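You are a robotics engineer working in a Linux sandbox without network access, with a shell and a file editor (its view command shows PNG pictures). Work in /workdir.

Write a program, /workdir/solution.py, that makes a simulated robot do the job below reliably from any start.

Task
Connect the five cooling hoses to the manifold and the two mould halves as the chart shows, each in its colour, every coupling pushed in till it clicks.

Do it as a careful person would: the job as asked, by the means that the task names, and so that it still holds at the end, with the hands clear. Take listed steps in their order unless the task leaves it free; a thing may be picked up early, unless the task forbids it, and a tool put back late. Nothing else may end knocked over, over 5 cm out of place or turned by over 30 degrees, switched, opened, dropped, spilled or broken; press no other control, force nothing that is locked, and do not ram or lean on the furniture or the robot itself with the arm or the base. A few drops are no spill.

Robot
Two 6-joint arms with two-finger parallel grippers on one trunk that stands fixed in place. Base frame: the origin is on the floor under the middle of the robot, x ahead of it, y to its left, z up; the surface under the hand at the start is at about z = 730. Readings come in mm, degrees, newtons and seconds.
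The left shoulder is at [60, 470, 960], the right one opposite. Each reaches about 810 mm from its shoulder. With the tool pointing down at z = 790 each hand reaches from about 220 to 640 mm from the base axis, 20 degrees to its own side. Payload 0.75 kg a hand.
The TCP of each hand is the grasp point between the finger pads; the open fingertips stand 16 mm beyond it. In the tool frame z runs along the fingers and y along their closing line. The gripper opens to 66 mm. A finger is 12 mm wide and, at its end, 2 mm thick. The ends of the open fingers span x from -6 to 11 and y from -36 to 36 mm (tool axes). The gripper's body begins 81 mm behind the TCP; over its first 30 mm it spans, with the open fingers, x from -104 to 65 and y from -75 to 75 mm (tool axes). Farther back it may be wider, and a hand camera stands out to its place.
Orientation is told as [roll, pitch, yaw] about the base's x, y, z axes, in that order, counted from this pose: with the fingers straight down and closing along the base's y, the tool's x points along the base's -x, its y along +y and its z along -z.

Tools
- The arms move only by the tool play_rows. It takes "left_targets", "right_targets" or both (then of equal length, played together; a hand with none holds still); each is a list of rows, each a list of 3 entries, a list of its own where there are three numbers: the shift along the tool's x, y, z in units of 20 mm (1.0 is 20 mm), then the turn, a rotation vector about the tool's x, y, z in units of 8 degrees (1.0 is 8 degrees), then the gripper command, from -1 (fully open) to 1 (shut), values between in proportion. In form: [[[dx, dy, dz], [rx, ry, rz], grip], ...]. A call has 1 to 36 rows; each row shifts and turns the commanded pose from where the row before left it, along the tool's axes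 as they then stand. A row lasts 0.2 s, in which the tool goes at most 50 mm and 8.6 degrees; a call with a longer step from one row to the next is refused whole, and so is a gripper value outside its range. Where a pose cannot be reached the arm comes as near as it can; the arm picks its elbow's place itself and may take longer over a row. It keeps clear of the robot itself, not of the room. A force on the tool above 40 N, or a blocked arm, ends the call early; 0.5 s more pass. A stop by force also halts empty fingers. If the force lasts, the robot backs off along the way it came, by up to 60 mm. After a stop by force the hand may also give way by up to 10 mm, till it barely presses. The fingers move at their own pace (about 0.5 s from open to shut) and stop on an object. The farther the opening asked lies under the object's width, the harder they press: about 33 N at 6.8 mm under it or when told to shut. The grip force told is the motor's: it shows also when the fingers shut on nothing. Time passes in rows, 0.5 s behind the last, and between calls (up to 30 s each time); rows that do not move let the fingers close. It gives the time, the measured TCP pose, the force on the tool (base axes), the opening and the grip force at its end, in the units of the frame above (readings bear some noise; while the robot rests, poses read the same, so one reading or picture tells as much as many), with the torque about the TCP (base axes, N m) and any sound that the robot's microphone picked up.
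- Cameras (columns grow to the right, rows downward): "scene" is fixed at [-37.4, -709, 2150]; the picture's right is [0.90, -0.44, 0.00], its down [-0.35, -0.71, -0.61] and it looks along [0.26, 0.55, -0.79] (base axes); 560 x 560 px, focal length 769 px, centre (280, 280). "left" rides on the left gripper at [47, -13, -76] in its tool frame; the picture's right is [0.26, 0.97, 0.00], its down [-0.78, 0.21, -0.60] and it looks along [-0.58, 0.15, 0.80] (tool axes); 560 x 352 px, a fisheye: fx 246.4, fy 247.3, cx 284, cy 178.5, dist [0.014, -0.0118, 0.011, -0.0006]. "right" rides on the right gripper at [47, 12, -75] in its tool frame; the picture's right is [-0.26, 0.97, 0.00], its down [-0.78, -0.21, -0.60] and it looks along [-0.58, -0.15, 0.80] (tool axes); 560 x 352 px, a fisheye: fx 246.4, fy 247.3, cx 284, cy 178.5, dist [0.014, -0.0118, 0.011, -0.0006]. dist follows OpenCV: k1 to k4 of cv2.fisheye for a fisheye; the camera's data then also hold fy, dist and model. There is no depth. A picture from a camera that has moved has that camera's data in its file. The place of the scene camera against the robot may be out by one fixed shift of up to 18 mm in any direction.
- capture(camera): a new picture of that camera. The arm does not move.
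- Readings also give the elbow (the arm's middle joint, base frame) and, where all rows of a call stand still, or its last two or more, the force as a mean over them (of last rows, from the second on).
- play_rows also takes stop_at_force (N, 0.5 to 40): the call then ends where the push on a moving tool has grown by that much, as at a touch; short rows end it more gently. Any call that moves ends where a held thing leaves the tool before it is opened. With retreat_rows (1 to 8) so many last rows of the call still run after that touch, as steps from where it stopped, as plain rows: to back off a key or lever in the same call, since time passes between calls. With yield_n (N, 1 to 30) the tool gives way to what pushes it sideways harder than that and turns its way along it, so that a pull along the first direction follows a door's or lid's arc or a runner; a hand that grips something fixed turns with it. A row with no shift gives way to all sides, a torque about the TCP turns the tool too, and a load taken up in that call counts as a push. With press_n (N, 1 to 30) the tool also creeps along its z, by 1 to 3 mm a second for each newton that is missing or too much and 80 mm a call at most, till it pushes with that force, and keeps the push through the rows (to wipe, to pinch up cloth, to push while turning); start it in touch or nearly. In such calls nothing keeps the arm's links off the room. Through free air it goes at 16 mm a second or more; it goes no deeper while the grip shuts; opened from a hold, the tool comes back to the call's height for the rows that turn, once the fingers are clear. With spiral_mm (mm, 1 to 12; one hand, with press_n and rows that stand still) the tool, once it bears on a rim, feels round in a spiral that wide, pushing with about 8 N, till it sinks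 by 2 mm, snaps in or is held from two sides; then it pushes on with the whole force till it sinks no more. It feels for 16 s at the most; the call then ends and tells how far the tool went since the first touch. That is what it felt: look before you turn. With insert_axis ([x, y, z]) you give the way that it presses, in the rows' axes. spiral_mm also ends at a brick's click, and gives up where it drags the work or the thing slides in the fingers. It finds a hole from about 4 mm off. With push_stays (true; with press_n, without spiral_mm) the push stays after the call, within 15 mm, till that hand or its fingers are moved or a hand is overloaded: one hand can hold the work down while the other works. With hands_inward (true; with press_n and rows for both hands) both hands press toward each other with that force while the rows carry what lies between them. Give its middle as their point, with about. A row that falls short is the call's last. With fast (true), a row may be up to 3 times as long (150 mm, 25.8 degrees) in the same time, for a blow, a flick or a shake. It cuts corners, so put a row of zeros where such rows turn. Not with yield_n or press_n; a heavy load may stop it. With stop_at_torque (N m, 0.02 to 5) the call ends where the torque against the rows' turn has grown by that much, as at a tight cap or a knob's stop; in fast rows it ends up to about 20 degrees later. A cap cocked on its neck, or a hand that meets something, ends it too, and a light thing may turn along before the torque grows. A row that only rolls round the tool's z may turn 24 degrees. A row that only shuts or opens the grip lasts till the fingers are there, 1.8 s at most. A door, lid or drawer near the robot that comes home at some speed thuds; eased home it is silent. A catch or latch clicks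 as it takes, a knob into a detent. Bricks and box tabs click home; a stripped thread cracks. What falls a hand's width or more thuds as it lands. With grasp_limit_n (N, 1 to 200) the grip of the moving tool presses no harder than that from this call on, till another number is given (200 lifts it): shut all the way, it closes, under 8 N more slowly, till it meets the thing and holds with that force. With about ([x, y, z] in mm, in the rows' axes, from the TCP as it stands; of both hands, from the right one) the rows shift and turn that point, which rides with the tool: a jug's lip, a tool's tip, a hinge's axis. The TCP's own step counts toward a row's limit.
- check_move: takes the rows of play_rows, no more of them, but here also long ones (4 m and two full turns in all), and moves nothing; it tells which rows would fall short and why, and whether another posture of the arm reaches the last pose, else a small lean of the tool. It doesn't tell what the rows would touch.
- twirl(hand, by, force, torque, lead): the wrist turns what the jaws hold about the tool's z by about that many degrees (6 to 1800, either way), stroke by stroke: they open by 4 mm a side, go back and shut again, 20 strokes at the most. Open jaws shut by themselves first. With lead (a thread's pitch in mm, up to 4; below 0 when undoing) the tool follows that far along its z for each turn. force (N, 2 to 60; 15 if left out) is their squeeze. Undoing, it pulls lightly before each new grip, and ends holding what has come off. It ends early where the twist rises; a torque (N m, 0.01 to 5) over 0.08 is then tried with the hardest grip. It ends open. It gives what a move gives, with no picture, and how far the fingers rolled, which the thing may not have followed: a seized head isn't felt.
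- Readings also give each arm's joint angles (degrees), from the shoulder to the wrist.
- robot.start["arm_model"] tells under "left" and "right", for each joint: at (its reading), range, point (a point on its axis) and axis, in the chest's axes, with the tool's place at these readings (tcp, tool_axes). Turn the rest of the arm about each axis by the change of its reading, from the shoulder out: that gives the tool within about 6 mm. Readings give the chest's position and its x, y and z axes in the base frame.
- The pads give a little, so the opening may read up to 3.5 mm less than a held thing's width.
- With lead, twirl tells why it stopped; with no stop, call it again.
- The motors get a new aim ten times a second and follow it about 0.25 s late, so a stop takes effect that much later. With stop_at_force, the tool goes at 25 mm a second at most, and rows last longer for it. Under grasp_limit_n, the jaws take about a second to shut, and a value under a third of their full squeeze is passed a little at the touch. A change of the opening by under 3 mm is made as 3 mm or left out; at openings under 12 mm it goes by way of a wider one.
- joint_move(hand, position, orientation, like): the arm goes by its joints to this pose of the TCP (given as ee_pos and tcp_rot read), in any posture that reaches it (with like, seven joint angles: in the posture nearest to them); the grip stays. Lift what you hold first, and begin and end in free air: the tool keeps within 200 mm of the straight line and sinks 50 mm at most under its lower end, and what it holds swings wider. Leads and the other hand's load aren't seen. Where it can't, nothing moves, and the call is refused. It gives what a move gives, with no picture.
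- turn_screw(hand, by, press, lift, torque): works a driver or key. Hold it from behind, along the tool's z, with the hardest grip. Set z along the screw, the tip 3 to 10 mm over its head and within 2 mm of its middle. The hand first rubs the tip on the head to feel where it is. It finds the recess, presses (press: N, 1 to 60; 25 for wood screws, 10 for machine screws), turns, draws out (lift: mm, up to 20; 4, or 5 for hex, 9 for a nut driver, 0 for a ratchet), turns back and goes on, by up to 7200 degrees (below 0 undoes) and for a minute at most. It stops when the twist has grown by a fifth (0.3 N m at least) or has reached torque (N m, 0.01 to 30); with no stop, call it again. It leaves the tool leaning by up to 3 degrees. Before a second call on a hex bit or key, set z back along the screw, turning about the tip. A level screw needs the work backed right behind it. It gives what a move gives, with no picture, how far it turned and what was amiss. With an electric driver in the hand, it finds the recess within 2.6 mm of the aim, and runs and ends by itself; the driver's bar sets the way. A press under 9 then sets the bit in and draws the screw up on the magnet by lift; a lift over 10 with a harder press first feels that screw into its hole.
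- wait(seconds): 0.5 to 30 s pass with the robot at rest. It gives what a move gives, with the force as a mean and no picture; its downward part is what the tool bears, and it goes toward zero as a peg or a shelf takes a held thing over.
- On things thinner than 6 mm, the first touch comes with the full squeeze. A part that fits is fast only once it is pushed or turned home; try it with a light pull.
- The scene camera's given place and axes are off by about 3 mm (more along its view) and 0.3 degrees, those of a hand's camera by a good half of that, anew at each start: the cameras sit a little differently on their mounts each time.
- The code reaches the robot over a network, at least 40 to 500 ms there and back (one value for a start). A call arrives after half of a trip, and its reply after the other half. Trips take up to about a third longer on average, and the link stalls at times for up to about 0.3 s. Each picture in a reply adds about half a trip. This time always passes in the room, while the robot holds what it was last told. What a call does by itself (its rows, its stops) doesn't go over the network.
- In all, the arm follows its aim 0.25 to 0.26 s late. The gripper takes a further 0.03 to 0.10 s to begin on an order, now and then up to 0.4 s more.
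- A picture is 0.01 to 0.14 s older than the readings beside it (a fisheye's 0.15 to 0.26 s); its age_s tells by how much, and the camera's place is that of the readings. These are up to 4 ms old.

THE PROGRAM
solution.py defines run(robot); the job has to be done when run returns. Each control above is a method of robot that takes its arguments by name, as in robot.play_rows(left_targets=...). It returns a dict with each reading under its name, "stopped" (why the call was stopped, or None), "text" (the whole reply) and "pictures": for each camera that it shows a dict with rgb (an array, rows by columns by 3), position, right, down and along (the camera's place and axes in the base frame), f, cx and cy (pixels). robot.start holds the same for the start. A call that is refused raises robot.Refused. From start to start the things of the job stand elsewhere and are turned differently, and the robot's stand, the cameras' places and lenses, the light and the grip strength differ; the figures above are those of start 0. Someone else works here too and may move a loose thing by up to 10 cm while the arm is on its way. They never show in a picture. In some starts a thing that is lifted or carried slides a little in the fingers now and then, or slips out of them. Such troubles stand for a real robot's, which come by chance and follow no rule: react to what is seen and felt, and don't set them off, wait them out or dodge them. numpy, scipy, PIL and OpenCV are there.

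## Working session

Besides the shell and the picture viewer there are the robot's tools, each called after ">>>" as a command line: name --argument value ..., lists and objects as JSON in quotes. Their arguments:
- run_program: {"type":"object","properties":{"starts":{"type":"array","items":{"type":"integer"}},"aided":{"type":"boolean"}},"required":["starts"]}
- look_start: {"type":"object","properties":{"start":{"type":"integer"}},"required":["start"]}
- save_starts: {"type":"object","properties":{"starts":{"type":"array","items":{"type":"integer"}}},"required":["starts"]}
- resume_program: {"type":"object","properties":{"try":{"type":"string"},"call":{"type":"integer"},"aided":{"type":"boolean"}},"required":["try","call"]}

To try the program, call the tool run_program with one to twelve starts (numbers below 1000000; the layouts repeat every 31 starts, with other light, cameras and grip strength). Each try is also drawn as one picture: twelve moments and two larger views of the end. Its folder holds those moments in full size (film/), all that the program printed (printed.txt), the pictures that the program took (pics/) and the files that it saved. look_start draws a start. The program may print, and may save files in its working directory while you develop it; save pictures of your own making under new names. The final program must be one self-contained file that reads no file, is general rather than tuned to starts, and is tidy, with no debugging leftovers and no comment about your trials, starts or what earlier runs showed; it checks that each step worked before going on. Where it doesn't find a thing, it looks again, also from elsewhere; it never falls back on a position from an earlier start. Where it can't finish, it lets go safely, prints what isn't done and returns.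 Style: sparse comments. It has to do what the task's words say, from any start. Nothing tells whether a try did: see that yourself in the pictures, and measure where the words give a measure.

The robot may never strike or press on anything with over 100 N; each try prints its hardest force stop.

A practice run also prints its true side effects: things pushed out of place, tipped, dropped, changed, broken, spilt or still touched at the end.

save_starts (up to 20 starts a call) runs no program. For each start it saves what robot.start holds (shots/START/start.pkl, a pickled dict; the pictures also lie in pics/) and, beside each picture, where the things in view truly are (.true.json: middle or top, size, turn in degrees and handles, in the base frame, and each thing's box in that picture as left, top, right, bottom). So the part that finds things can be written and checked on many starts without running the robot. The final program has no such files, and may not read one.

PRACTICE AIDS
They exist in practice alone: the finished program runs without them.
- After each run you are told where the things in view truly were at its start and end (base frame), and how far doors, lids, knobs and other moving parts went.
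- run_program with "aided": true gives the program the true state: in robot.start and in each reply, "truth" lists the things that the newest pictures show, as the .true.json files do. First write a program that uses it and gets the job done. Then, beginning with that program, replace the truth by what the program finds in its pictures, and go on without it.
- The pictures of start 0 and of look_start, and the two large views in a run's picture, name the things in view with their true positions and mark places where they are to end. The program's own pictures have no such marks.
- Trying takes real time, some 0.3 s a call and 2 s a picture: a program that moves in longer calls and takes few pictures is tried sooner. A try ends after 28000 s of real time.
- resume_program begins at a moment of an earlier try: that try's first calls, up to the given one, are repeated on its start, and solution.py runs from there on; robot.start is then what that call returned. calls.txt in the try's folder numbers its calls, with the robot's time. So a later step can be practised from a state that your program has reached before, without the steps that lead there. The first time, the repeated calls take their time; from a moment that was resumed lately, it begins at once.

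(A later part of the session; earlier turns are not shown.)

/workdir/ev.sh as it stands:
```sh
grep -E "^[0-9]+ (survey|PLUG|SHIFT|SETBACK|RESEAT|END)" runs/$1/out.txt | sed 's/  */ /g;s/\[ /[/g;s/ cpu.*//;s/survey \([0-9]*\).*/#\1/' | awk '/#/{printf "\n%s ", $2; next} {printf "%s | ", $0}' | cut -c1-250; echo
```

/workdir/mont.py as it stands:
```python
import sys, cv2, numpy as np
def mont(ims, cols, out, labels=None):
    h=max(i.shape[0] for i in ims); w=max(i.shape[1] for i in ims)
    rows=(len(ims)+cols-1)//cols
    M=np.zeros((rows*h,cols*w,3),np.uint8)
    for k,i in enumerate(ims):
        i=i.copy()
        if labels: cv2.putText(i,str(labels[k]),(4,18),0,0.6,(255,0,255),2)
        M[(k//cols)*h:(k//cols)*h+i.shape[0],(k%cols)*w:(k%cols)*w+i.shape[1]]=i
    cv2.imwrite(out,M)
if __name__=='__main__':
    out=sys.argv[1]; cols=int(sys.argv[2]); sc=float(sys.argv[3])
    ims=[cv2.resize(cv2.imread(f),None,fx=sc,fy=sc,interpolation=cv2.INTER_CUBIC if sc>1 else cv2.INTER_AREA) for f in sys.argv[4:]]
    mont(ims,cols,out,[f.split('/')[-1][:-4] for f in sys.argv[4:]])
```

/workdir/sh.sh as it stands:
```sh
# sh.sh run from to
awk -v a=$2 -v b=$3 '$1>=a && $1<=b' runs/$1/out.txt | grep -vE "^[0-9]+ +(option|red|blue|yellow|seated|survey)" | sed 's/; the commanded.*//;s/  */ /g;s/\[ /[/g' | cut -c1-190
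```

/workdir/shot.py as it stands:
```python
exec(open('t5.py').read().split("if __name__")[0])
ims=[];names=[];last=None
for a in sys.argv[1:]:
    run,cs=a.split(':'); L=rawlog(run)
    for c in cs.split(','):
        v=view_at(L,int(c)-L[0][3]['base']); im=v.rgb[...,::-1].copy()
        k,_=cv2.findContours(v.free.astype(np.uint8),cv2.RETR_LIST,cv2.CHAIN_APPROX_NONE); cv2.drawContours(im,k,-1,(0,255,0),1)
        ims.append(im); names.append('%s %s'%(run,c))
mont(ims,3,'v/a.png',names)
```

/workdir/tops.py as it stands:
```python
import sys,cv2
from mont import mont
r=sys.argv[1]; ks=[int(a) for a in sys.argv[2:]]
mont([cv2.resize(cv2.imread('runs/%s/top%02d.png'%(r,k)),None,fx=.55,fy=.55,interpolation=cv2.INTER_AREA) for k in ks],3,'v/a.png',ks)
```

>>> run_program --starts '[35,39,40,43,48,49]' --aided true

```text
start 35: the program ran to its end; ended at 1025 s after 647 calls; force stops 0; side effects: none; picture: runs/033_start35/film.png
truly, at the start (base frame, mm): blue hose middle [290.0, 259.0, 734.0]; blue hose coupling middle [285.0, 493.0, 738.0], turned -178.0 degrees; blue hose coupling middle [298.0, 25.0, 738.0], turned 2.0 degrees; blue hose middle [336.0, 84.0, 734.0]; blue hose coupling middle [338.0, 318.0, 738.0], turned 179.0 degrees; blue hose coupling middle [340.0, -150.0, 738.0], turned 0.0 degrees; red hose middle [351.0, 202.0, 735.0]; red hose coupling middle [349.0, 436.0, 738.0], turned -180.0 degrees; red hose coupling middle [353.0, -32.0, 738.0], turned 0.0 degrees; red hose middle [422.0, 172.0, 735.0]; red hose coupling middle [412.0, 406.0, 738.0], turned -177.0 degrees; red hose coupling middle [436.0, -61.0, 738.0], turned 3.0 degrees; yellow hose middle [456.0, 179.0, 735.0]; yellow hose coupling middle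 [464.0, 328.0, 738.0], turned -3.0 degrees; yellow hose coupling middle [447.0, 30.0, 738.0], turned 177.0 degrees; green riser block middle [320.0, -295.0, 755.0], turned -90.0 degrees
truly, at the end (base frame, mm): blue hose middle [377.0, 345.0, 756.0]; blue hose coupling middle [496.0, 422.0, 775.0], turned 89.0 degrees; blue hose coupling middle [497.0, 276.0, 775.0], turned 93.0 degrees; blue hose middle [378.0, 147.0, 769.0]; blue hose coupling middle [497.0, 232.0, 775.0], turned 91.0 degrees; blue hose coupling middle [497.0, 55.0, 775.0], turned 90.0 degrees; red hose middle [386.0, 262.0, 755.0]; red hose coupling middle [497.0, 378.0, 775.0], turned 84.0 degrees; red hose coupling middle [497.0, 187.0, 775.0], turned -89.0 degrees; red hose middle [394.0, 62.0, 769.0]; red hose coupling middle [497.0, 145.0, 774.0], turned 87.0 degrees; red hose coupling middle [497.0, -76.0, 775.0], turned 88.0 degrees; yellow hose middle [415.0, -10.0, 767.0]; yellow hose coupling middle [497.0, 12.0, 775.0], turned -82.0 degrees; yellow hose coupling middle [497.0, -34.0, 775.0], turned 93.0 degrees; green riser block middle [320.0, -295.0, 755.0], turned -90.0 degrees
Setback: the coupling did not click

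start 39: the program ran to its end; ended at 1822 s after 940 calls; force stops 0; side effects: none; picture: runs/033_start39/film.png
truly, at the start (base frame, mm): blue hose middle [281.0, 206.0, 734.0]; blue hose coupling middle [283.0, 440.0, 738.0], turned 180.0 degrees; blue hose coupling middle [282.0, -28.0, 738.0], turned 0.0 degrees; blue hose middle [359.0, -2.0, 734.0]; blue hose coupling middle [387.0, 231.0, 738.0], turned 172.0 degrees; blue hose coupling middle [341.0, -235.0, 738.0], turned -3.0 degrees; red hose middle [344.0, 124.0, 737.0]; red hose coupling middle [331.0, 357.0, 738.0], turned -179.0 degrees; red hose coupling middle [396.0, -102.0, 738.0], turned 10.0 degrees; red hose middle [407.0, 132.0, 735.0]; red hose coupling middle [393.0, 366.0, 738.0], turned -176.0 degrees; red hose coupling middle [425.0, -101.0, 738.0], turned 4.0 degrees; yellow hose middle [478.0, 225.0, 735.0]; yellow hose coupling middle [477.0, 374.0, 738.0], turned 0.0 degrees; yellow hose coupling middle [479.0, 76.0, 738.0], turned -179.0 degrees; green riser block middle [320.0, -345.0, 755.0], turned -90.0 degrees
truly, at the end (base frame, mm): blue hose middle [377.0, 296.0, 760.0]; blue hose coupling middle [497.0, 372.0, 775.0], turned 89.0 degrees; blue hose coupling middle [497.0, 226.0, 775.0], turned 89.0 degrees; blue hose middle [379.0, 92.0, 761.0]; blue hose coupling middle [497.0, 182.0, 775.0], turned 46.0 degrees; blue hose coupling middle [497.0, 5.0, 775.0], turned -87.0 degrees; red hose middle [385.0, 210.0, 760.0]; red hose coupling middle [497.0, 328.0, 775.0], turned 89.0 degrees; red hose coupling middle [497.0, 137.0, 775.0], turned 76.0 degrees; red hose middle [394.0, 12.0, 767.0]; red hose coupling middle [497.0, 95.0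, 775.0], turned 87.0 degrees; red hose coupling middle [497.0, -126.0, 775.0], turned 87.0 degrees; yellow hose middle [415.0, -56.0, 766.0]; yellow hose coupling middle [496.0, -38.0, 775.0], turned 84.0 degrees; yellow hose coupling middle [496.0, -83.0, 775.0], turned 93.0 degrees; green riser block middle [320.0, -345.0, 755.0], turned -90.0 degrees
Setback: the fingers came down on something
Setback: the hose is caught
Setback: the hose is caught
Setback: the coupling did not click

start 40: the program ran to its end; ended at 1224 s after 663 calls; force stops 0; side effects: none; picture: runs/033_start40/film.png
truly, at the start (base frame, mm): blue hose middle [288.0, 224.0, 734.0]; blue hose coupling middle [296.0, 458.0, 738.0], turned 179.0 degrees; blue hose coupling middle [284.0, -10.0, 738.0], turned -1.0 degrees; blue hose middle [316.0, 151.0, 734.0]; blue hose coupling middle [354.0, 380.0, 738.0], turned 164.0 degrees; blue hose coupling middle [323.0, -82.0, 738.0], turned 6.0 degrees; red hose middle [351.0, 292.0, 740.0]; red hose coupling middle [324.0, 524.0, 738.0], turned 4.0 degrees; red hose coupling middle [393.0, 62.0, 738.0], turned -161.0 degrees; red hose middle [406.0, 105.0, 735.0]; red hose coupling middle [389.0, 339.0, 738.0], turned -176.0 degrees; red hose coupling middle [425.0, -128.0, 738.0], turned 5.0 degrees; yellow hose middle [461.0, 121.0, 735.0]; yellow hose coupling middle [476.0, 269.0, 738.0], turned -6.0 degrees; yellow hose coupling middle [447.0, -28.0, 738.0], turned 175.0 degrees; green riser block middle [320.0, -295.0, 755.0], turned -90.0 degrees
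truly, at the end (base frame, mm): blue hose middle [378.0, 137.0, 770.0]; blue hose coupling middle [497.0, 232.0, 775.0], turned -95.0 degrees; blue hose coupling middle [497.0, 55.0, 775.0], turned 102.0 degrees; blue hose middle [377.0, 345.0, 758.0]; blue hose coupling middle [497.0, 422.0, 775.0], turned 89.0 degrees; blue hose coupling middle [497.0, 276.0, 775.0], turned 86.0 degrees; red hose middle [385.0, 263.0, 758.0]; red hose coupling middle [497.0, 377.0, 775.0], turned -89.0 degrees; red hose coupling middle [496.0, 187.0, 775.0], turned -87.0 degrees; red hose middle [395.0, 63.0, 769.0]; red hose coupling middle [497.0, 145.0, 775.0], turned -88.0 degrees; red hose coupling middle [497.0, -76.0, 775.0], turned -58.0 degrees; yellow hose middle [415.0, -12.0, 765.0]; yellow hose coupling middle [497.0, 11.0, 775.0], turned -85.0 degrees; yellow hose coupling middle [497.0, -34.0, 775.0], turned 92.0 degrees; green riser block middle [320.0, -295.0, 755.0], turned -90.0 degrees
Setback: the coupling sits badly in the fingers

start 43: the program ran to its end; ended at 1005 s after 596 calls; force stops 0; side effects: none; picture: runs/033_start43/film.png
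truly, at the start (base frame, mm): blue hose middle [286.0, 180.0, 734.0]; blue hose coupling middle [300.0, 413.0, 738.0], turned 177.0 degrees; blue hose coupling middle [275.0, -54.0, 738.0], turned -3.0 degrees; blue hose middle [337.0, 67.0, 734.0]; blue hose coupling middle [317.0, 300.0, 738.0], turned -175.0 degrees; blue hose coupling middle [360.0, -166.0, 738.0], turned 5.0 degrees; red hose middle [405.0, 235.0, 735.0]; red hose coupling middle [434.0, 467.0, 738.0], turned 174.0 degrees; red hose coupling middle [374.0, 3.0, 738.0], turned -8.0 degrees; red hose middle [415.0, -5.0, 736.0]; red hose coupling middle [357.0, 221.0, 738.0], turned -145.0 degrees; red hose coupling middle [452.0, -236.0, 738.0], turned 6.0 degrees; yellow hose middle [451.0, 160.0, 735.0]; yellow hose coupling middle [449.0, 309.0, 738.0], turned 0.0 degrees; yellow hose coupling middle [452.0, 11.0, 738.0], turned -179.0 degrees; green riser block middle [320.0, -345.0, 755.0], turned -90.0 degrees
truly, at the end (base frame, mm): blue hose middle [379.0, 90.0, 762.0]; blue hose coupling middle [497.0, 182.0, 775.0], turned 91.0 degrees; blue hose coupling middle [497.0, 5.0, 775.0], turned 90.0 degrees; blue hose middle [378.0, 295.0, 754.0]; blue hose coupling middle [497.0, 372.0, 775.0], turned 88.0 degrees; blue hose coupling middle [497.0, 226.0, 774.0], turned 98.0 degrees; red hose middle [380.0, 230.0, 757.0]; red hose coupling middle [497.0, 328.0, 775.0], turned -88.0 degrees; red hose coupling middle [497.0, 138.0, 775.0], turned 115.0 degrees; red hose middle [384.0, -18.0, 758.0]; red hose coupling middle [497.0, 94.0, 775.0], turned 90.0 degrees; red hose coupling middle [497.0, -127.0, 775.0], turned 91.0 degrees; yellow hose middle [415.0, -60.0, 769.0];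 yellow hose coupling middle [497.0, -39.0, 775.0], turned 87.0 degrees; yellow hose coupling middle [497.0, -84.0, 775.0], turned 92.0 degrees; green riser block middle [320.0, -345.0, 755.0], turned -90.0 degrees
Setback: the coupling did not click

start 48: the program ran to its end; ended at 1598 s after 940 calls; force stops 0; side effects: ch blue1 a is still touched; picture: runs/033_start48/film.png
truly, at the start (base frame, mm): blue hose middle [306.0, 308.0, 734.0]; blue hose coupling middle [328.0, 540.0, 738.0], turned 176.0 degrees; blue hose coupling middle [275.0, 76.0, 738.0], turned -10.0 degrees; blue hose middle [315.0, 75.0, 740.0]; blue hose coupling middle [318.0, 309.0, 738.0], turned -9.0 degrees; blue hose coupling middle [315.0, -159.0, 738.0], turned -180.0 degrees; red hose middle [335.0, 236.0, 734.0]; red hose coupling middle [373.0, 464.0, 738.0], turned 161.0 degrees; red hose coupling middle [355.0, 6.0, 738.0], turned 17.0 degrees; red hose middle [354.0, 152.0, 737.0]; red hose coupling middle [419.0, 375.0, 738.0], turned 171.0 degrees; red hose coupling middle [263.0, -63.0, 738.0], turned -25.0 degrees; yellow hose middle [463.0, 116.0, 735.0]; yellow hose coupling middle [467.0, 265.0, 738.0], turned -2.0 degrees; yellow hose coupling middle [458.0, -33.0, 738.0], turned 179.0 degrees; green riser block middle [320.0, -295.0, 755.0], turned -90.0 degrees
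truly, at the end (base frame, mm): blue hose middle [380.0, 140.0, 753.0]; blue hose coupling middle [497.0, 232.0, 775.0], turned 85.0 degrees; blue hose coupling middle [497.0, 55.0, 775.0], turned 91.0 degrees; blue hose middle [148.0, -11.0, 106.0]; blue hose coupling middle [161.0, 107.0, 54.0], turned -85.0 degrees; red hose middle [383.0, 31.0, 761.0]; red hose coupling middle [497.0, 144.0, 775.0], turned 87.0 degrees; red hose coupling middle [497.0, -77.0, 775.0], turned 90.0 degrees; red hose middle [334.0, 350.0, 762.0]; red hose coupling middle [495.0, 378.0, 774.0], turned -87.0 degrees; red hose coupling middle [188.0, 370.0, 633.0], turned -125.0 degrees; yellow hose middle [414.0, -12.0, 770.0]; yellow hose coupling middle [497.0, 11.0, 775.0], turned -89.0 degrees; yellow hose coupling middle [497.0, -34.0, 775.0], turned 92.0 degrees; green riser block middle [410.0, -295.0, 755.0], turned -90.0 degrees; green riser block middle [320.0, -295.0, 755.0], turned -90.0 degrees
Setback: the coupling does not go in
Setback: it is not where it was
Setback: it is not where it was

start 49: the program ran to its end; ended at 1080 s after 637 calls; force stops 0; side effects: none; picture: runs/033_start49/film.png
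truly, at the start (base frame, mm): blue hose middle [279.0, 147.0, 734.0]; blue hose coupling middle [286.0, 381.0, 738.0], turned 179.0 degrees; blue hose coupling middle [274.0, -87.0, 738.0], turned -1.0 degrees; blue hose middle [319.0, 7.0, 734.0]; blue hose coupling middle [319.0, 241.0, 738.0], turned -180.0 degrees; blue hose coupling middle [322.0, -227.0, 738.0], turned 0.0 degrees; red hose middle [387.0, 228.0, 737.0]; red hose coupling middle [438.0, 456.0, 738.0], turned 169.0 degrees; red hose coupling middle [336.0, -1.0, 738.0], turned -16.0 degrees; red hose middle [357.0, 217.0, 735.0]; red hose coupling middle [361.0, 449.0, 738.0], turned 170.0 degrees; red hose coupling middle [404.0, -9.0, 738.0], turned 17.0 degrees; yellow hose middle [437.0, 164.0, 735.0]; yellow hose coupling middle [429.0, 313.0, 738.0], turned -175.0 degrees; yellow hose coupling middle [447.0, 15.0, 738.0], turned 3.0 degrees; green riser block middle [320.0, -345.0, 755.0], turned -90.0 degrees
truly, at the end (base frame, mm): blue hose middle [379.0, 90.0, 758.0]; blue hose coupling middle [497.0, 182.0, 775.0], turned 88.0 degrees; blue hose coupling middle [497.0, 5.0, 775.0], turned 92.0 degrees; blue hose middle [379.0, 291.0, 753.0]; blue hose coupling middle [497.0, 372.0, 775.0], turned 87.0 degrees; blue hose coupling middle [497.0, 226.0, 775.0], turned 96.0 degrees; red hose middle [383.0, -12.0, 766.0]; red hose coupling middle [497.0, 94.0, 775.0], turned 91.0 degrees; red hose coupling middle [497.0, -127.0, 775.0], turned 87.0 degrees; red hose middle [381.0, 230.0, 755.0]; red hose coupling middle [497.0, 328.0, 775.0], turned -86.0 degrees; red hose coupling middle [497.0, 138.0, 775.0], turned -94.0 degrees; yellow hose middle [415.0, -60.0, 768.0];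 yellow hose coupling middle [497.0, -38.0, 775.0], turned 85.0 degrees; yellow hose coupling middle [497.0, -83.0, 775.0], turned 91.0 degrees; green riser block middle [320.0, -345.0, 755.0], turned -90.0 degrees
```

```bash
cd /workdir; sh ev.sh 033_start48; for r in 35 39 40 43 49; do echo == $r; sh ev.sh 033_start$r | sed 's/\[[^]]*\]//g'; done
```

```text
#1 26 PLUG yellow E left [-50.2 -448.7 10.8 -91.6 21.2 14. ] 30.0 | 
#2 74 PLUG yellow D left [-138.2 -259.7 13.5 66.3 17.6 20. ] 30.0 | 197 SETBACK the coupling does not go in | 
#3 215 PLUG yellow D left [-135.6 -295.5 10.2 70. 18. 0. ] 30.0 | 
#4 264 PLUG blue C left [-231.9 -340.3 8.8 -99.9 20.2 0. ] 30.0 | 
#5 309 PLUG blue 2 left [-237.2 -30.8 8.2 94.6 20.7 0. ] 30.0 | 
#6 366 PLUG red F left [-159.1 -412.3 10.5 -80.6 20. 7. ] 30.0 | 
#7 413 SHIFT red 4 left False [-180.1 -294.3 15.6 97.2 -5.6 13. ] 22.0 by [-159.1 -361.8 175. 97.2] 168 to [-120. -295. 30. 82.2] | 
#8 443 PLUG red 4 left [-107.1 -142.2 11.7 69.3 5.8 0. ] 30.0 | 
#9 527 PLUG red B left [-113.3 -46.4 8.6 67.5 20.9 0. ] 30.0 | 
#10 572 SHIFT red 3 left False [-233.1 -54.2 20.8 -176.8 4. 0. ] 22.0 by [-154.4 -49.7 175. -176.8] 175 to [-105. -145. 30. -116.8] | 
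#11 606 SHIFT red 3 left False [-221.1 -103.3 30.3 -163. 2. 0. ] 22.0 by [-147.6 -80.8 175. -163. ] 175 to [-105. -145. 30. -118.] | 
#12 638 SHIFT red 3 left False [-201.1 -98.8 42.2 -158.2 10. 0. ] 22.0 by [-122.6 -67.4 175. -158.2] 175 to [-120. -130. 30. -113.2] | 
#13 678 SHIFT red 3 left False [-182.8 -91.8 51.2 -150.5 2. 0. ] 22.0 by [-115.8 -54. 175. -150.5] 174 to [-75. -130. 30. -120.5] | 
#14 709 SHIFT red 3 left False [-157.7 -90. 64.3 -138.7 12.1 0. ] 22.0 by [-92.7 -32.9 168. -138.7] 143 to [-120. -85. 30. -108.7] | 
#15 742 SHIFT red 3 left False [-141.2 -72.3 71.4 -131.5 22. 0. ] 22.0 by [-77.8 -0.7 142.7 -131.5] 145 to [-75. -85. 30. -116.5] | 
#16 
#17 
#18 
#19 
#20 830 SHIFT blue A right False [-103.1 -595.7 209.7 158.6 -69. 0. ] 22.0 by [-220.7 -549.6 229.4 158.6] 108 to [-225. -460. 30. 143.6] | 833 SETBACK it is not where it was | 
#21 
#22 
#23 
#24 890 SHIFT blue A right False [-80.5 -605.5 96.2 145.9 26.2 0. ] 22.0 by [-70. -645. 145.5 145.9] 85 to [-120. -595. 30. 145.9] | 893 SETBACK it is not where it was | 
#25 
#26 
#27 940 END False ['2', '4', 'B', 'C', 'D', 'E', 'F'] | 

== 35

#1 26 PLUG yellow E left  25.0 | 
#2 75 PLUG yellow D left  30.0 | 
#3 124 SHIFT red F left False  22.0 by  123 to  | 
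#4 157 PLUG red F right  30.0 | 
#5 215 PLUG red 4 left  30.0 | 
#6 260 PLUG red B left  30.0 | 
#7 306 PLUG red 3 left  21.0 | 
#8 353 SHIFT blue 2 left False  22.0 by  153 to  | 
#9 390 PLUG blue 2 left  30.0 | 430 SETBACK the coupling did not click | 441 RESEAT 2  | 
#10 465 PLUG blue 2 left  30.0 | 
#11 512 PLUG blue C left  30.0 | 
#12 558 PLUG blue A left  30.0 | 
#13 603 PLUG blue 1 left  30.0 | 647 END True  | 

== 39

#1 26 PLUG yellow E left  30.0 | 
#2 87 PLUG yellow D right  30.0 | 101 SETBACK the fingers came down on something | 
#3 118 SHIFT yellow D right False  13.0 by  85 to  | 
#4 154 PLUG yellow D left  21.0 | 
#5 211 SHIFT red F right False  22.0 by  85 to  | 230 SETBACK the hose is caught | 
#6 247 SHIFT red F right False  17.0 by  93 to  | 269 SETBACK the hose is caught | 
#7 286 SHIFT red F left False  22.0 by  123 to  | 
#8 321 PLUG red F right  30.0 | 
#9 369 SHIFT red 4 left False  13.0 by  123 to  | 
#10 405 PLUG red 4 left  25.0 | 
#11 464 PLUG red B left  30.0 | 
#12 511 SHIFT red 3 left False  22.0 by  153 to  | 
#13 546 SHIFT red 3 left False  22.0 by  123 to  | 
#14 580 SHIFT red 3 left False  22.0 by  153 to  | 
#15 625 PLUG red 3 left  25.0 | 667 SETBACK the coupling did not click | 678 RESEAT 3  | 
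#16 702 PLUG red 3 left  30.0 | 
#17 747 PLUG blue 2 left  30.0 | 
#18 792 PLUG blue C right  30.0 | 
#19 851 PLUG blue A left  30.0 | 
#20 897 PLUG blue 1 left  30.0 | 940 END True  | 

== 40

#1 26 PLUG yellow E left  30.0 | 
#2 76 PLUG yellow D left  30.0 | 207 SETBACK the coupling sits badly in the fingers | 
#3 225 PLUG yellow D left  30.0 | 
#4 271 PLUG red F right  30.0 | 
#5 318 PLUG red 4 left  30.0 | 
#6 377 PLUG red 3 left  30.0 | 
#7 424 PLUG red B left  30.0 | 
#8 471 PLUG blue A left  30.0 | 
#9 526 PLUG blue 1 left  30.0 | 
#10 573 PLUG blue C left  30.0 | 
#11 619 PLUG blue 2 left  30.0 | 663 END True  | 

== 43

#1 26 PLUG yellow E left  30.0 | 
#2 83 PLUG yellow D left  30.0 | 131 SETBACK the coupling did not click | 136 RESEAT D  | 
#3 158 PLUG yellow D right  30.0 | 
#4 204 PLUG blue A left  25.0 | 
#5 249 PLUG blue 1 left  21.0 | 
#6 294 PLUG red 3 left  30.0 | 
#7 339 PLUG red B left  30.0 | 
#8 383 PLUG red F right  30.0 | 
#9 427 SHIFT red 4 left False  22.0 by  122 to  | 
#10 460 PLUG red 4 left  30.0 | 
#11 506 PLUG blue C left  30.0 | 
#12 552 PLUG blue 2 left  30.0 | 596 END True  | 

== 49

#1 26 PLUG yellow E left  30.0 | 
#2 86 PLUG yellow D left  30.0 | 
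#3 161 PLUG blue A left  30.0 | 
#4 206 SHIFT blue 1 left False  17.0 by  93 to  | 
#5 242 PLUG blue 1 left  30.0 | 
#6 287 PLUG red B left  30.0 | 
#7 333 PLUG red 3 left  30.0 | 
#8 378 PLUG blue C left  30.0 | 
#9 424 PLUG blue 2 left  30.0 | 
#10 473 SHIFT red F left True  30.0 by  85 to  | 
#11 506 PLUG red F right  30.0 | 
#12 564 SHIFT red 4 left False  22.0 by  85 to  | 
#13 593 PLUG red 4 left  30.0 | 637 END True  | 
```

```bash
cd /workdir && python3 tops.py 033_start48 $(seq 1 18)
```

```text
(no output)
```

View /workdir/v/a.png

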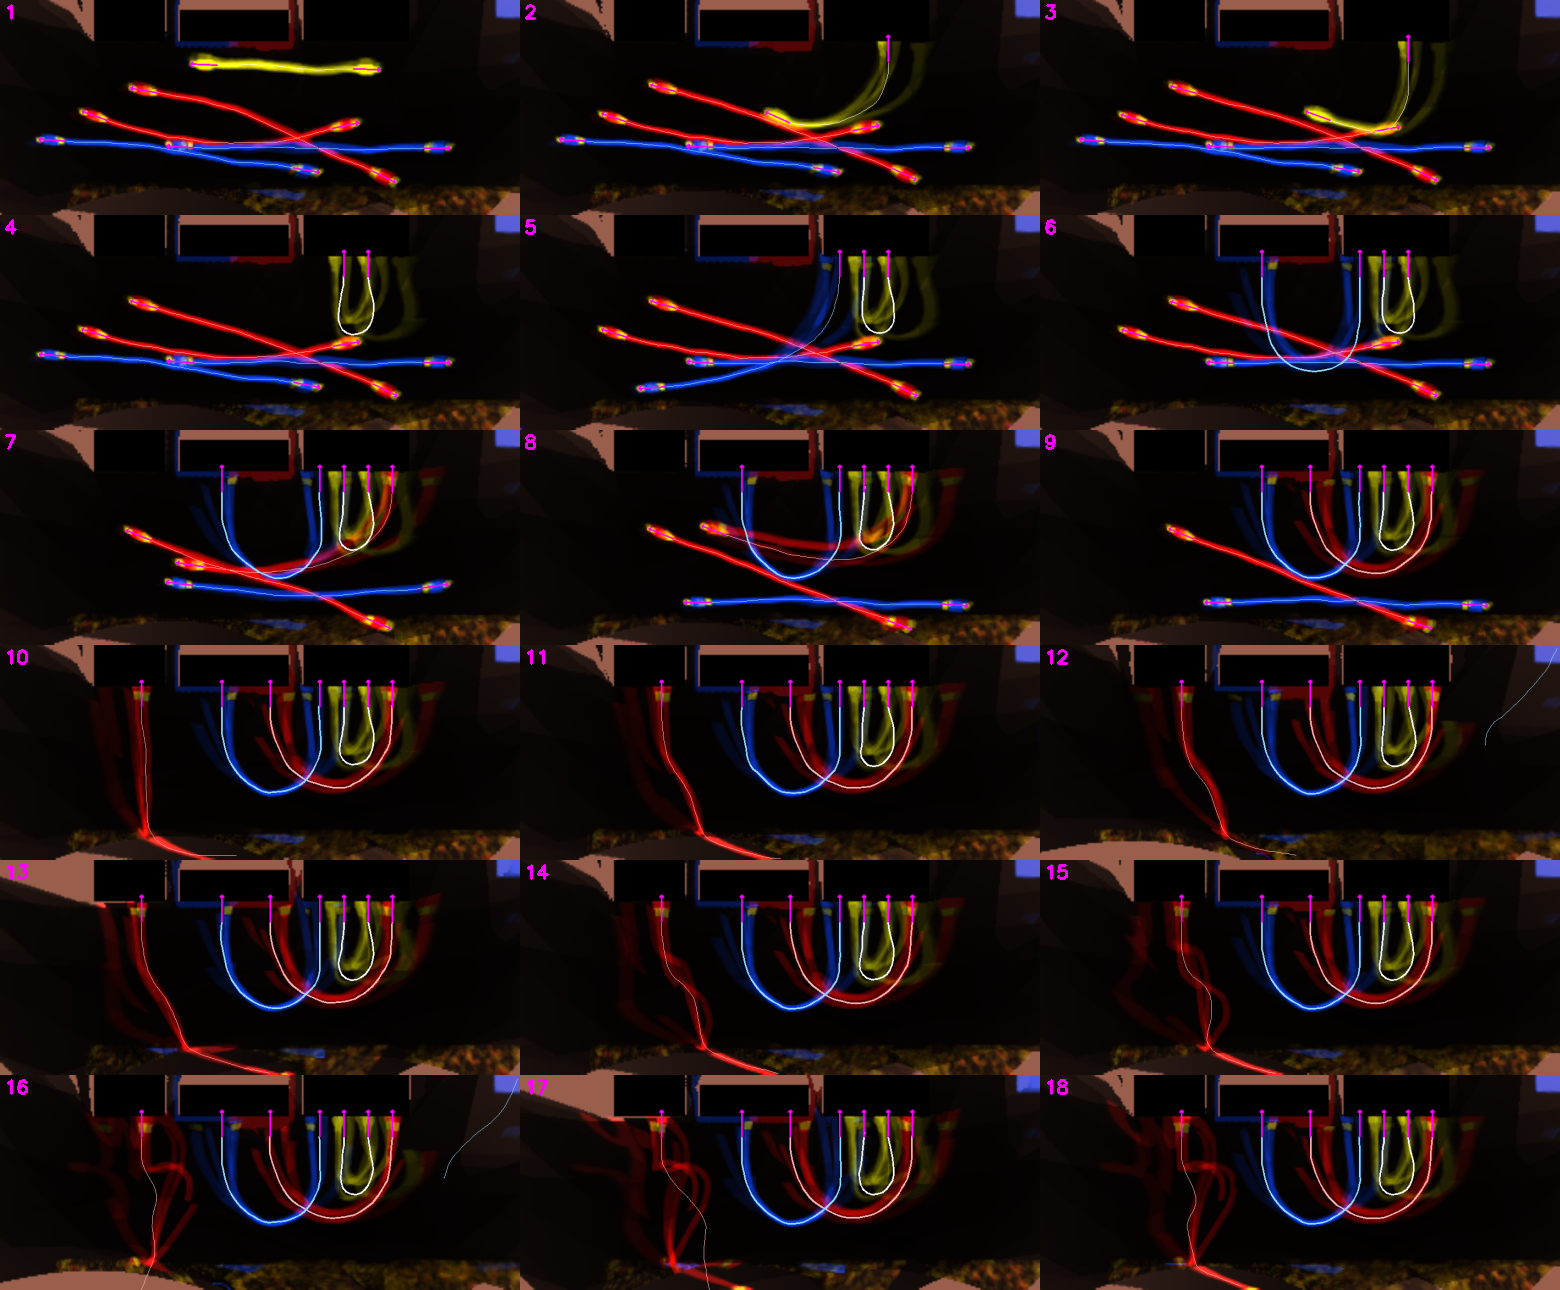

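```bash
cd /workdir && cat st8.py; awk '$1>=443 && $1<=572' runs/033_start48/out.txt | grep -E "survey|option|  (red|blue)|PLUG|SHIFT|carry" | cut -c1-200; ls runs | tail -50 | tr '\n' ' '
```

```text
import sys,re,glob,numpy as np
np.set_printoptions(linewidth=220,suppress=True,precision=0)
SY=dict(zip('AB1234CDEF',(0,44,146,190,234,278,368,412,456,500)))
n=lambda s:[float(x) for x in re.findall(r'-?\d+\.?\d*',s)]
out=[]
for pat in sys.argv[1:]:
  for run in sorted(glob.glob('runs/'+pat+'*')):
    H=[]; pend=None; carries=0
    for l in open(run+'/out.txt'):
        w=l.split()
        if len(w)<3: continue
        if w[1]=='survey': H=[]
        if w[1] in('red','blue','yellow'):
            H.append((w[1],w[3] if w[3] in SY else None,[np.array(n(x)) for x in re.findall(r'\[.*?\]',l)],l))
            if pend and w[3]==pend['s']:
                e=H[-1][2][0]; out.append((pend['far'][0],'%s %s %s %s far %s dy %.0f mean %s draw %d -> %s dy %.0f %s'%(run[5:],pend['call'],w[1],pend['s'],pend['far'][:2],pend['far'][1]+SY[pend['s']],pend['mean'],carries>4,e[:2],e[1]+SY[pend['s']],'' if l.count(' m')>1 else 'UNSEEN'))); pend=None
        if w[1]=='carry': carries+=1
        if w[1]=='option': pass
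        if w[1]=='SHIFT': pend=None
        if w[1]=='PLUG':
            p=np.array(n(l.split('[')[1])[:2]); pend=None; carries=0
            for c,s,E,_ in H:
                if c==w[2] and not s and len(E)==2:
                    d=[np.linalg.norm(e[:2]-p) for e in E]
                    if min(d)<15: pend=dict(s=w[3],far=E[int(np.argmax(d))],call=w[0],mean=E[int(np.argmin(d))][:2])
for o in sorted(out): print(o[1].replace('. ',' ').replace('.]',']'))
443 survey 8 {'red': [18, 148, 202], 'blue': [6, 184, 186]} cpu 114
443    red True F 0 m1.00 [-105.8 -138.7   12.1] 69 m1.06 
443    red True [-112.   -43.     9.2] 68 m1.06 [-277.6 -477.3   -2.6] -110 m1.06 
443    blue True [-236.8 -110.5    9.1] 91 m1.06 [-241.5 -575.9   10.5] -93 m1.06 
443   option red 1 4 -128 snags 8.5 cover 0.0 sequel 0.0 left 1.1
443 PLUG red 4 left [-107.1 -142.2   11.7   69.3    5.8    0. ] 30.0 cpu 115
461 carry 0 [-1.7  1.9 -3.3] [-0.4 -0.3 -4.4] 14.0
462 carry 1 [ 0.6 -1.   2.4] [-3.5  3.6  0.7] 14.0
463 carry 2 [ 0.3  1.9 -1. ] [ 4.  -3.8 -3.5] 14.0
464 carry 3 [-0.1  2.2  0.8] [-4.6  5.   2. ] 14.0
527 survey 9 {'red': [4, 193, 194], 'blue': [0, 185, 186]} cpu 123
527    red True [-111.8  -42.8    8.9] 68 m1.06 [-277.6 -477.3   -2.6] -110 m1.06 
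527    blue True [-236.8 -110.6    8.4] 90 m1.06 [-241.5 -575.9   10.4] -93 m1.06 
527   option red 0 B -195 snags 0.0 cover 0.0 sequel 3.0 left 1.2
527 PLUG red B left [-113.3  -46.4    8.6   67.5   20.9    0. ] 30.0 cpu 124
542 carry 0 [-0.3  0.5 -2. ] [-0.2  0.8 -6. ] 14.4
543 carry 1 [-1.8  0.3 -0.4] [-0.4  0.2 -4.7] 14.4
544 carry 2 [-0.5 -2.   0.9] [ 3.8 -2.1 -4.2] 14.4
545 carry 3 [ 1.1  1.8 -0.7] [ 4.6 -1.4 -2.8] 14.4
546 carry 4 [-0.5  1.6  0.7] [-3.4  1.4  0.9] 14.4
572 survey 10 {'red': [26, 516], 'blue': [16]} cpu 130
572    red True B 0 m1.00 [-306.  -216.    60.3]
572   option red 1 3 -215 snags 0.0 cover 0.0 sequel 0.0 None
572 SHIFT red 3 left False [-233.1  -54.2   20.8 -176.8    4.     0. ] 22.0 by [-154.4  -49.7  175.  -176.8] 175 to [-105.  -145.    30.  -116.8] cpu 131
015_start0 015_start15 015_start22 015_start7 016_start7 017_start7 018_start7 019_start1 019_start7 020_start0 020_start24 021_start0 022_start0 023_start0 024_start0 025_start0 026_start0 027_start45 027_start46 027_start53 027_start62 028_start41 028_start46 028_start47 028_start60 029_start46 029_start50 029_start54 029_start67 029_start68 029_start69 030_start33 030_start42 030_start44 030_start50 030_start54 030_start68 031_start32 031_start33 031_start34 031_start52 031_start55 031_start59 032_start55 033_start35 033_start39 033_start40 033_start43 033_start48 033_start49 
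```

```bash
cd /workdir && python3 st8.py 027 028 029 030 031 033 | grep -v yellow | awk '{$1=$1};1' | head -75
```

```text
033_start48 527 red B far [-278 -477] dy -433 mean [-112 -43] draw 1 -> [-306 -216] dy -172 UNSEEN
031_start59 425 blue C far [-255 40] dy 408 mean [-133 -408] draw 1 -> [-234 -31] dy 337
029_start68 392 red 3 far [-255 162] dy 396 mean [-216 -303] draw 1 -> [-238 105] dy 339
030_start54 401 blue 2 far [-251 -544] dy -354 mean [ -78 -114] draw 1 -> [-189 -532] dy -342
028_start41 579 blue 2 far [-245 -501] dy -311 mean [-166 -46] draw 1 -> [-246 -495] dy -305
030_start50 522 blue A far [-240 -426] dy -426 mean [-208 39] draw 1 -> [-227 -344] dy -344
029_start50 336 blue A far [-240 -425] dy -425 mean [-204 39] draw 1 -> [-237 -341] dy -341
031_start55 152 blue C far [-237 52] dy 420 mean [-227 -414] draw 1 -> [-230 -27] dy 341
028_start41 221 blue A far [-236 -448] dy -448 mean [-219 15] draw 1 -> [-221 -345] dy -345
029_start67 591 blue A far [-234 -439] dy -439 mean [-226 27] draw 1 -> [-230 -344] dy -344
030_start33 366 blue A far [-234 -301] dy -301 mean [-138 133] draw 1 -> [-448 -11] dy -11 UNSEEN
028_start47 470 blue A far [-231 -445] dy -445 mean [-187 18] draw 1 -> [-221 -345] dy -345
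027_start53 571 blue A far [-230 -356] dy -356 mean [-147 102] draw 1 -> [-246 -325] dy -325
030_start44 740 blue A far [-229 -516] dy -516 mean [-221 -50] draw 1 -> [-212 -345] dy -345
033_start40 573 blue C far [-229 102] dy 470 mean [-232 -361] draw 1 -> [-225 -27] dy 341
031_start32 568 blue A far [-228 -410] dy -410 mean [-210 54] draw 1 -> [-230 -341] dy -341
033_start39 851 blue A far [-225 -398] dy -398 mean [-224 65] draw 1 -> [-229 -342] dy -342
027_start62 511 blue A far [-225 -370] dy -370 mean [-219 94] draw 1 -> [-229 -335] dy -335
029_start69 296 blue C far [-225 -17] dy 351 mean [-220 -482] draw 1 -> [-238 -40] dy 328
033_start49 378 blue C far [-223 7] dy 375 mean [-234 -458] draw 0 -> [-244 -32] dy 336
031_start59 519 blue A far [-222 -504] dy -504 mean [-187 -40] draw 0 -> [-256 -337] dy -337
028_start46 478 blue A far [-220 -393] dy -393 mean [-196 69] draw 1 -> [-225 -336] dy -336
029_start46 561 blue A far [-218 -415] dy -415 mean [-204 51] draw 0 -> [-249 -338] dy -338
027_start46 387 blue A far [-218 -395] dy -395 mean [-197 70] draw 1 -> [-226 -344] dy -344
030_start50 405 blue 2 far [-218 -540] dy -350 mean [-186 -76] draw 0 -> [-227 -529] dy -339
029_start50 133 blue 2 far [-217 -540] dy -350 mean [-184 -77] draw 0 -> [-225 -533] dy -343
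027_start45 599 blue A far [-217 -366] dy -366 mean [-136 93] draw 0 -> [-230 -346] dy -346
030_start42 660 blue C far [-214 30] dy 398 mean [-231 -435] draw 0 -> [-246 -38] dy 330
030_start54 517 blue A far [-213 -429] dy -429 mean [-186 33] draw 0 -> [-248 -340] dy -340
029_start54 318 blue A far [-211 -432] dy -432 mean [-186 34] draw 0 -> [-246 -342] dy -342
028_start60 641 blue A far [-210 -381] dy -381 mean [-193 83] draw 0 -> [-231 -346] dy -346
033_start43 506 blue C far [-210 40] dy 408 mean [-234 -425] draw 0 -> [-242 -29] dy 339
033_start35 465 blue 2 far [-208 -541] dy -351 mean [ -66 -121] draw 0 -> [-222 -532] dy -342
031_start34 538 blue A far [-207 -432] dy -432 mean [-201 34] draw 0 -> [-243 -342] dy -342
028_start47 168 blue 2 far [-207 -557] dy -367 mean [-167 -93] draw 0 -> [-211 -543] dy -353
027_start45 509 blue 2 far [-203 -547] dy -357 mean [-179 -82] draw 0 -> [-224 -523] dy -333
033_start35 558 blue A far [-202 -395] dy -395 mean [-224 70] draw 0 -> [-229 -348] dy -348
028_start41 477 red 3 far [-202 93] dy 327 mean [-135 -367] draw 0 -> [-234 33] dy 267
030_start68 470 red F far [-198 -114] dy 386 mean [-138 -577] draw 0 -> [-200 -138] dy 362
027_start62 348 blue C far [-197 -17] dy 351 mean [-199 -483] draw 0 -> [-211 -20] dy 348
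031_start33 252 blue C far [-190 -12] dy 356 mean [-170 -476] draw 0 -> [-203 -25] dy 343
030_start42 319 red F far [-188 -72] dy 428 mean [-104 -525] draw 0 -> [-191 -165] dy 335 UNSEEN
033_start40 471 blue A far [-187 -502] dy -502 mean [-156 -42] draw 0 -> [-210 -348] dy -348
030_start33 239 blue C far [-187 -10] dy 358 mean [-154 -470] draw 0 -> [-196 -18] dy 350
030_start68 657 blue A far [-186 -431] dy -431 mean [-207 32] draw 0 -> [-232 -345] dy -345
033_start49 161 blue A far [-186 -598] dy -598 mean [-190 -133] draw 0 -> [-225 -350] dy -350
027_start62 612 red 4 far [-185 -394] dy -116 mean [-87 61] draw 0 -> [-297 -208] dy 70 UNSEEN
029_start46 437 red 3 far [-184 119] dy 353 mean [-115 -340] draw 0 -> [-188 84] dy 318
027_start46 193 red 3 far [-183 104] dy 338 mean [-101 -354] draw 0 -> [-179 117] dy 351
029_start68 240 blue A far [-182 -434] dy -434 mean [-208 31] draw 0 -> [-211 -361] dy -361
029_start69 559 blue A far [-181 -448] dy -448 mean [-187 17] draw 0 -> [-226 -346] dy -346
029_start68 978 red F far [-180 -147] dy 353 mean [ -80 -571] draw 0 -> [-183 -143] dy 357
031_start34 435 blue C far [-180 -37] dy 331 mean [-193 -502] draw 0 -> [-185 -25] dy 343
033_start48 264 blue C far [-178 117] dy 485 mean [-232 -344] draw 0 -> [-238 -27] dy 341
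031_start59 645 red F far [-176 -52] dy 448 mean [-161 -491] draw 0 -> [-215 -154] dy 346
033_start40 377 red 3 far [-176 99] dy 333 mean [-110 -361] draw 0 -> [-202 65] dy 299
030_start33 699 red F far [-173 -51] dy 449 mean [-101 -509] draw 0 -> [-193 -125] dy 375
028_start46 308 red 3 far [-172 109] dy 343 mean [ -85 -348] draw 0 -> [-181 120] dy 354
031_start34 227 red B far [-172 -435] dy -391 mean [-162 29] draw 0 -> [-182 -404] dy -360
030_start42 794 blue A far [-172 -512] dy -512 mean [-203 -49] draw 0 -> [-244 -342] dy -342
030_start68 281 blue C far [-167 96] dy 464 mean [-147 -360] draw 0 -> [-176 -11] dy 357
033_start39 747 blue 2 far [-167 -604] dy -414 mean [-128 -141] draw 0 -> [-183 -549] dy -359
027_start53 312 blue 2 far [-162 -574] dy -384 mean [-170 -106] draw 0 -> [-188 -549] dy -359
030_start44 26 blue 2 far [-162 -556] dy -366 mean [-170 -87] draw 0 -> [-173 -550] dy -360
031_start55 28 blue A far [-161 -539] dy -539 mean [-172 -71] draw 0 -> [-221 -349] dy -349
028_start47 364 red B far [-161 -398] dy -354 mean [-64 57] draw 0 -> [-164 -399] dy -355
033_start43 383 red F far [-157 -151] dy 349 mean [ -54 -605] draw 0 -> [-156 -144] dy 356
033_start35 260 red B far [-156 -453] dy -409 mean [-160 13] draw 0 -> [-166 -410] dy -366
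031_start32 333 blue 2 far [-155 -583] dy -393 mean [-179 -119] draw 0 -> [-183 -547] dy -357
027_start53 417 red B far [-154 -450] dy -406 mean [-80 8] draw 0 -> [-164 -410] dy -366
027_start45 307 red B far [-154 -432] dy -388 mean [-100 29] draw 0 -> [-166 -413] dy -369
031_start33 342 red F far [-153 -55] dy 445 mean [ -97 -510] draw 0 -> [-177 -146] dy 354
030_start33 132 red B far [-152 -408] dy -364 mean [-91 49] draw 0 -> [-152 -419] dy -375
031_start32 436 red B far [-152 -411] dy -367 mean [-165 53] draw 0 -> [-164 -399] dy -355
031_start33 130 red B far [-150 -408] dy -364 mean [-90 49] draw 0 -> [-149 -420] dy -376
```

```bash
cd /workdir && sh sh.sh 033_start48 572 640; grep -n "capture" runs/033_start48/calls.txt | sed -n '1,3p'; python3 shot.py 033_start48:562,563,565,575,577,596,599,609,628
```

```text
572 SHIFT red 3 left False [-233.1 -54.2 20.8 -176.8 4. 0. ] 22.0 by [-154.4 -49.7 175. -176.8] 175 to [-105. -145. 30. -116.8] cpu 131
575 hover hose [-0.1 1.5 -0. ] 0.88
577 hover hose [0. -0. 0.] 0.86
582 down 5.0 [0.1 0.1 5.7 0.1 0.1 -0.1] [0.6 -0.4 2.3]
583 down 2.0 [0.3 0.1 2.1 0.2 0. -0.1] [1.2 0.1 2.8]
584 down -1.0 [0.3 0.2 -0.7 0.3 0.1 -0.3] [0.9 0.5 1.5]
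585 shut 6.1 [-0.2 -0.2 -1.7 -0. 0. -0. ] [0.1 1.6 1.1]
586 carry 0 [-0.2 -0.5 0.3] [-0.7 -0.3 -4.7] 6.1
587 carry 1 [-3.8 1.2 -1.6] [-5.8 0.7 -0.9] 6.1
588 carry 2 [-0.4 2. -0.8] [-4.2 2.8 -0.9] 6.1
606 SHIFT red 3 left False [-221.1 -103.3 30.3 -163. 2. 0. ] 22.0 by [-147.6 -80.8 175. -163. ] 175 to [-105. -145. 30. -118.] cpu 140
609 hover hose [0. -0. 0.] 0.88
611 hover hose [0. -0. 0.] 0.87
616 down 5.0 [-0.7 -0.5 5.1 0. 0.4 0.1] [-1.1 0. 2.6]
617 down 2.0 [1.2 -0.4 1.9 -0.1 -0. 0.2] [0.2 -0.3 2.3]
618 down -1.0 [1.2 -0.4 -0.5 -0.2 -0. 0.2] [0.4 0.7 3.2]
619 down -4.0 [1.1 -0. -3. -0.2 -0.1 0.1] [0. 0.4 3.4]
620 shut 5.8 [-0.6 -0.1 -4.1 -0.4 0.3 -0.1] [-1.4 0.1 2.4]
621 carry 0 [2.5 1.3 0.5] [2.3 -0.7 -5.2] 5.8
622 carry 1 [-4.7 -3.5 -1.4] [-5.2 1.3 -1. ] 5.8
623 carry 2 [-0.6 4.2 -0.8] [-5.9 2.9 -1.9] 5.8
638 SHIFT red 3 left False [-201.1 -98.8 42.2 -158.2 10. 0. ] 22.0 by [-122.6 -67.4 175. -158.2] 175 to [-120. -130. 30. -113.2] cpu 148
2:2 3.4 s capture
4:4 6.5 s capture
5:5 6.9 s capture
```

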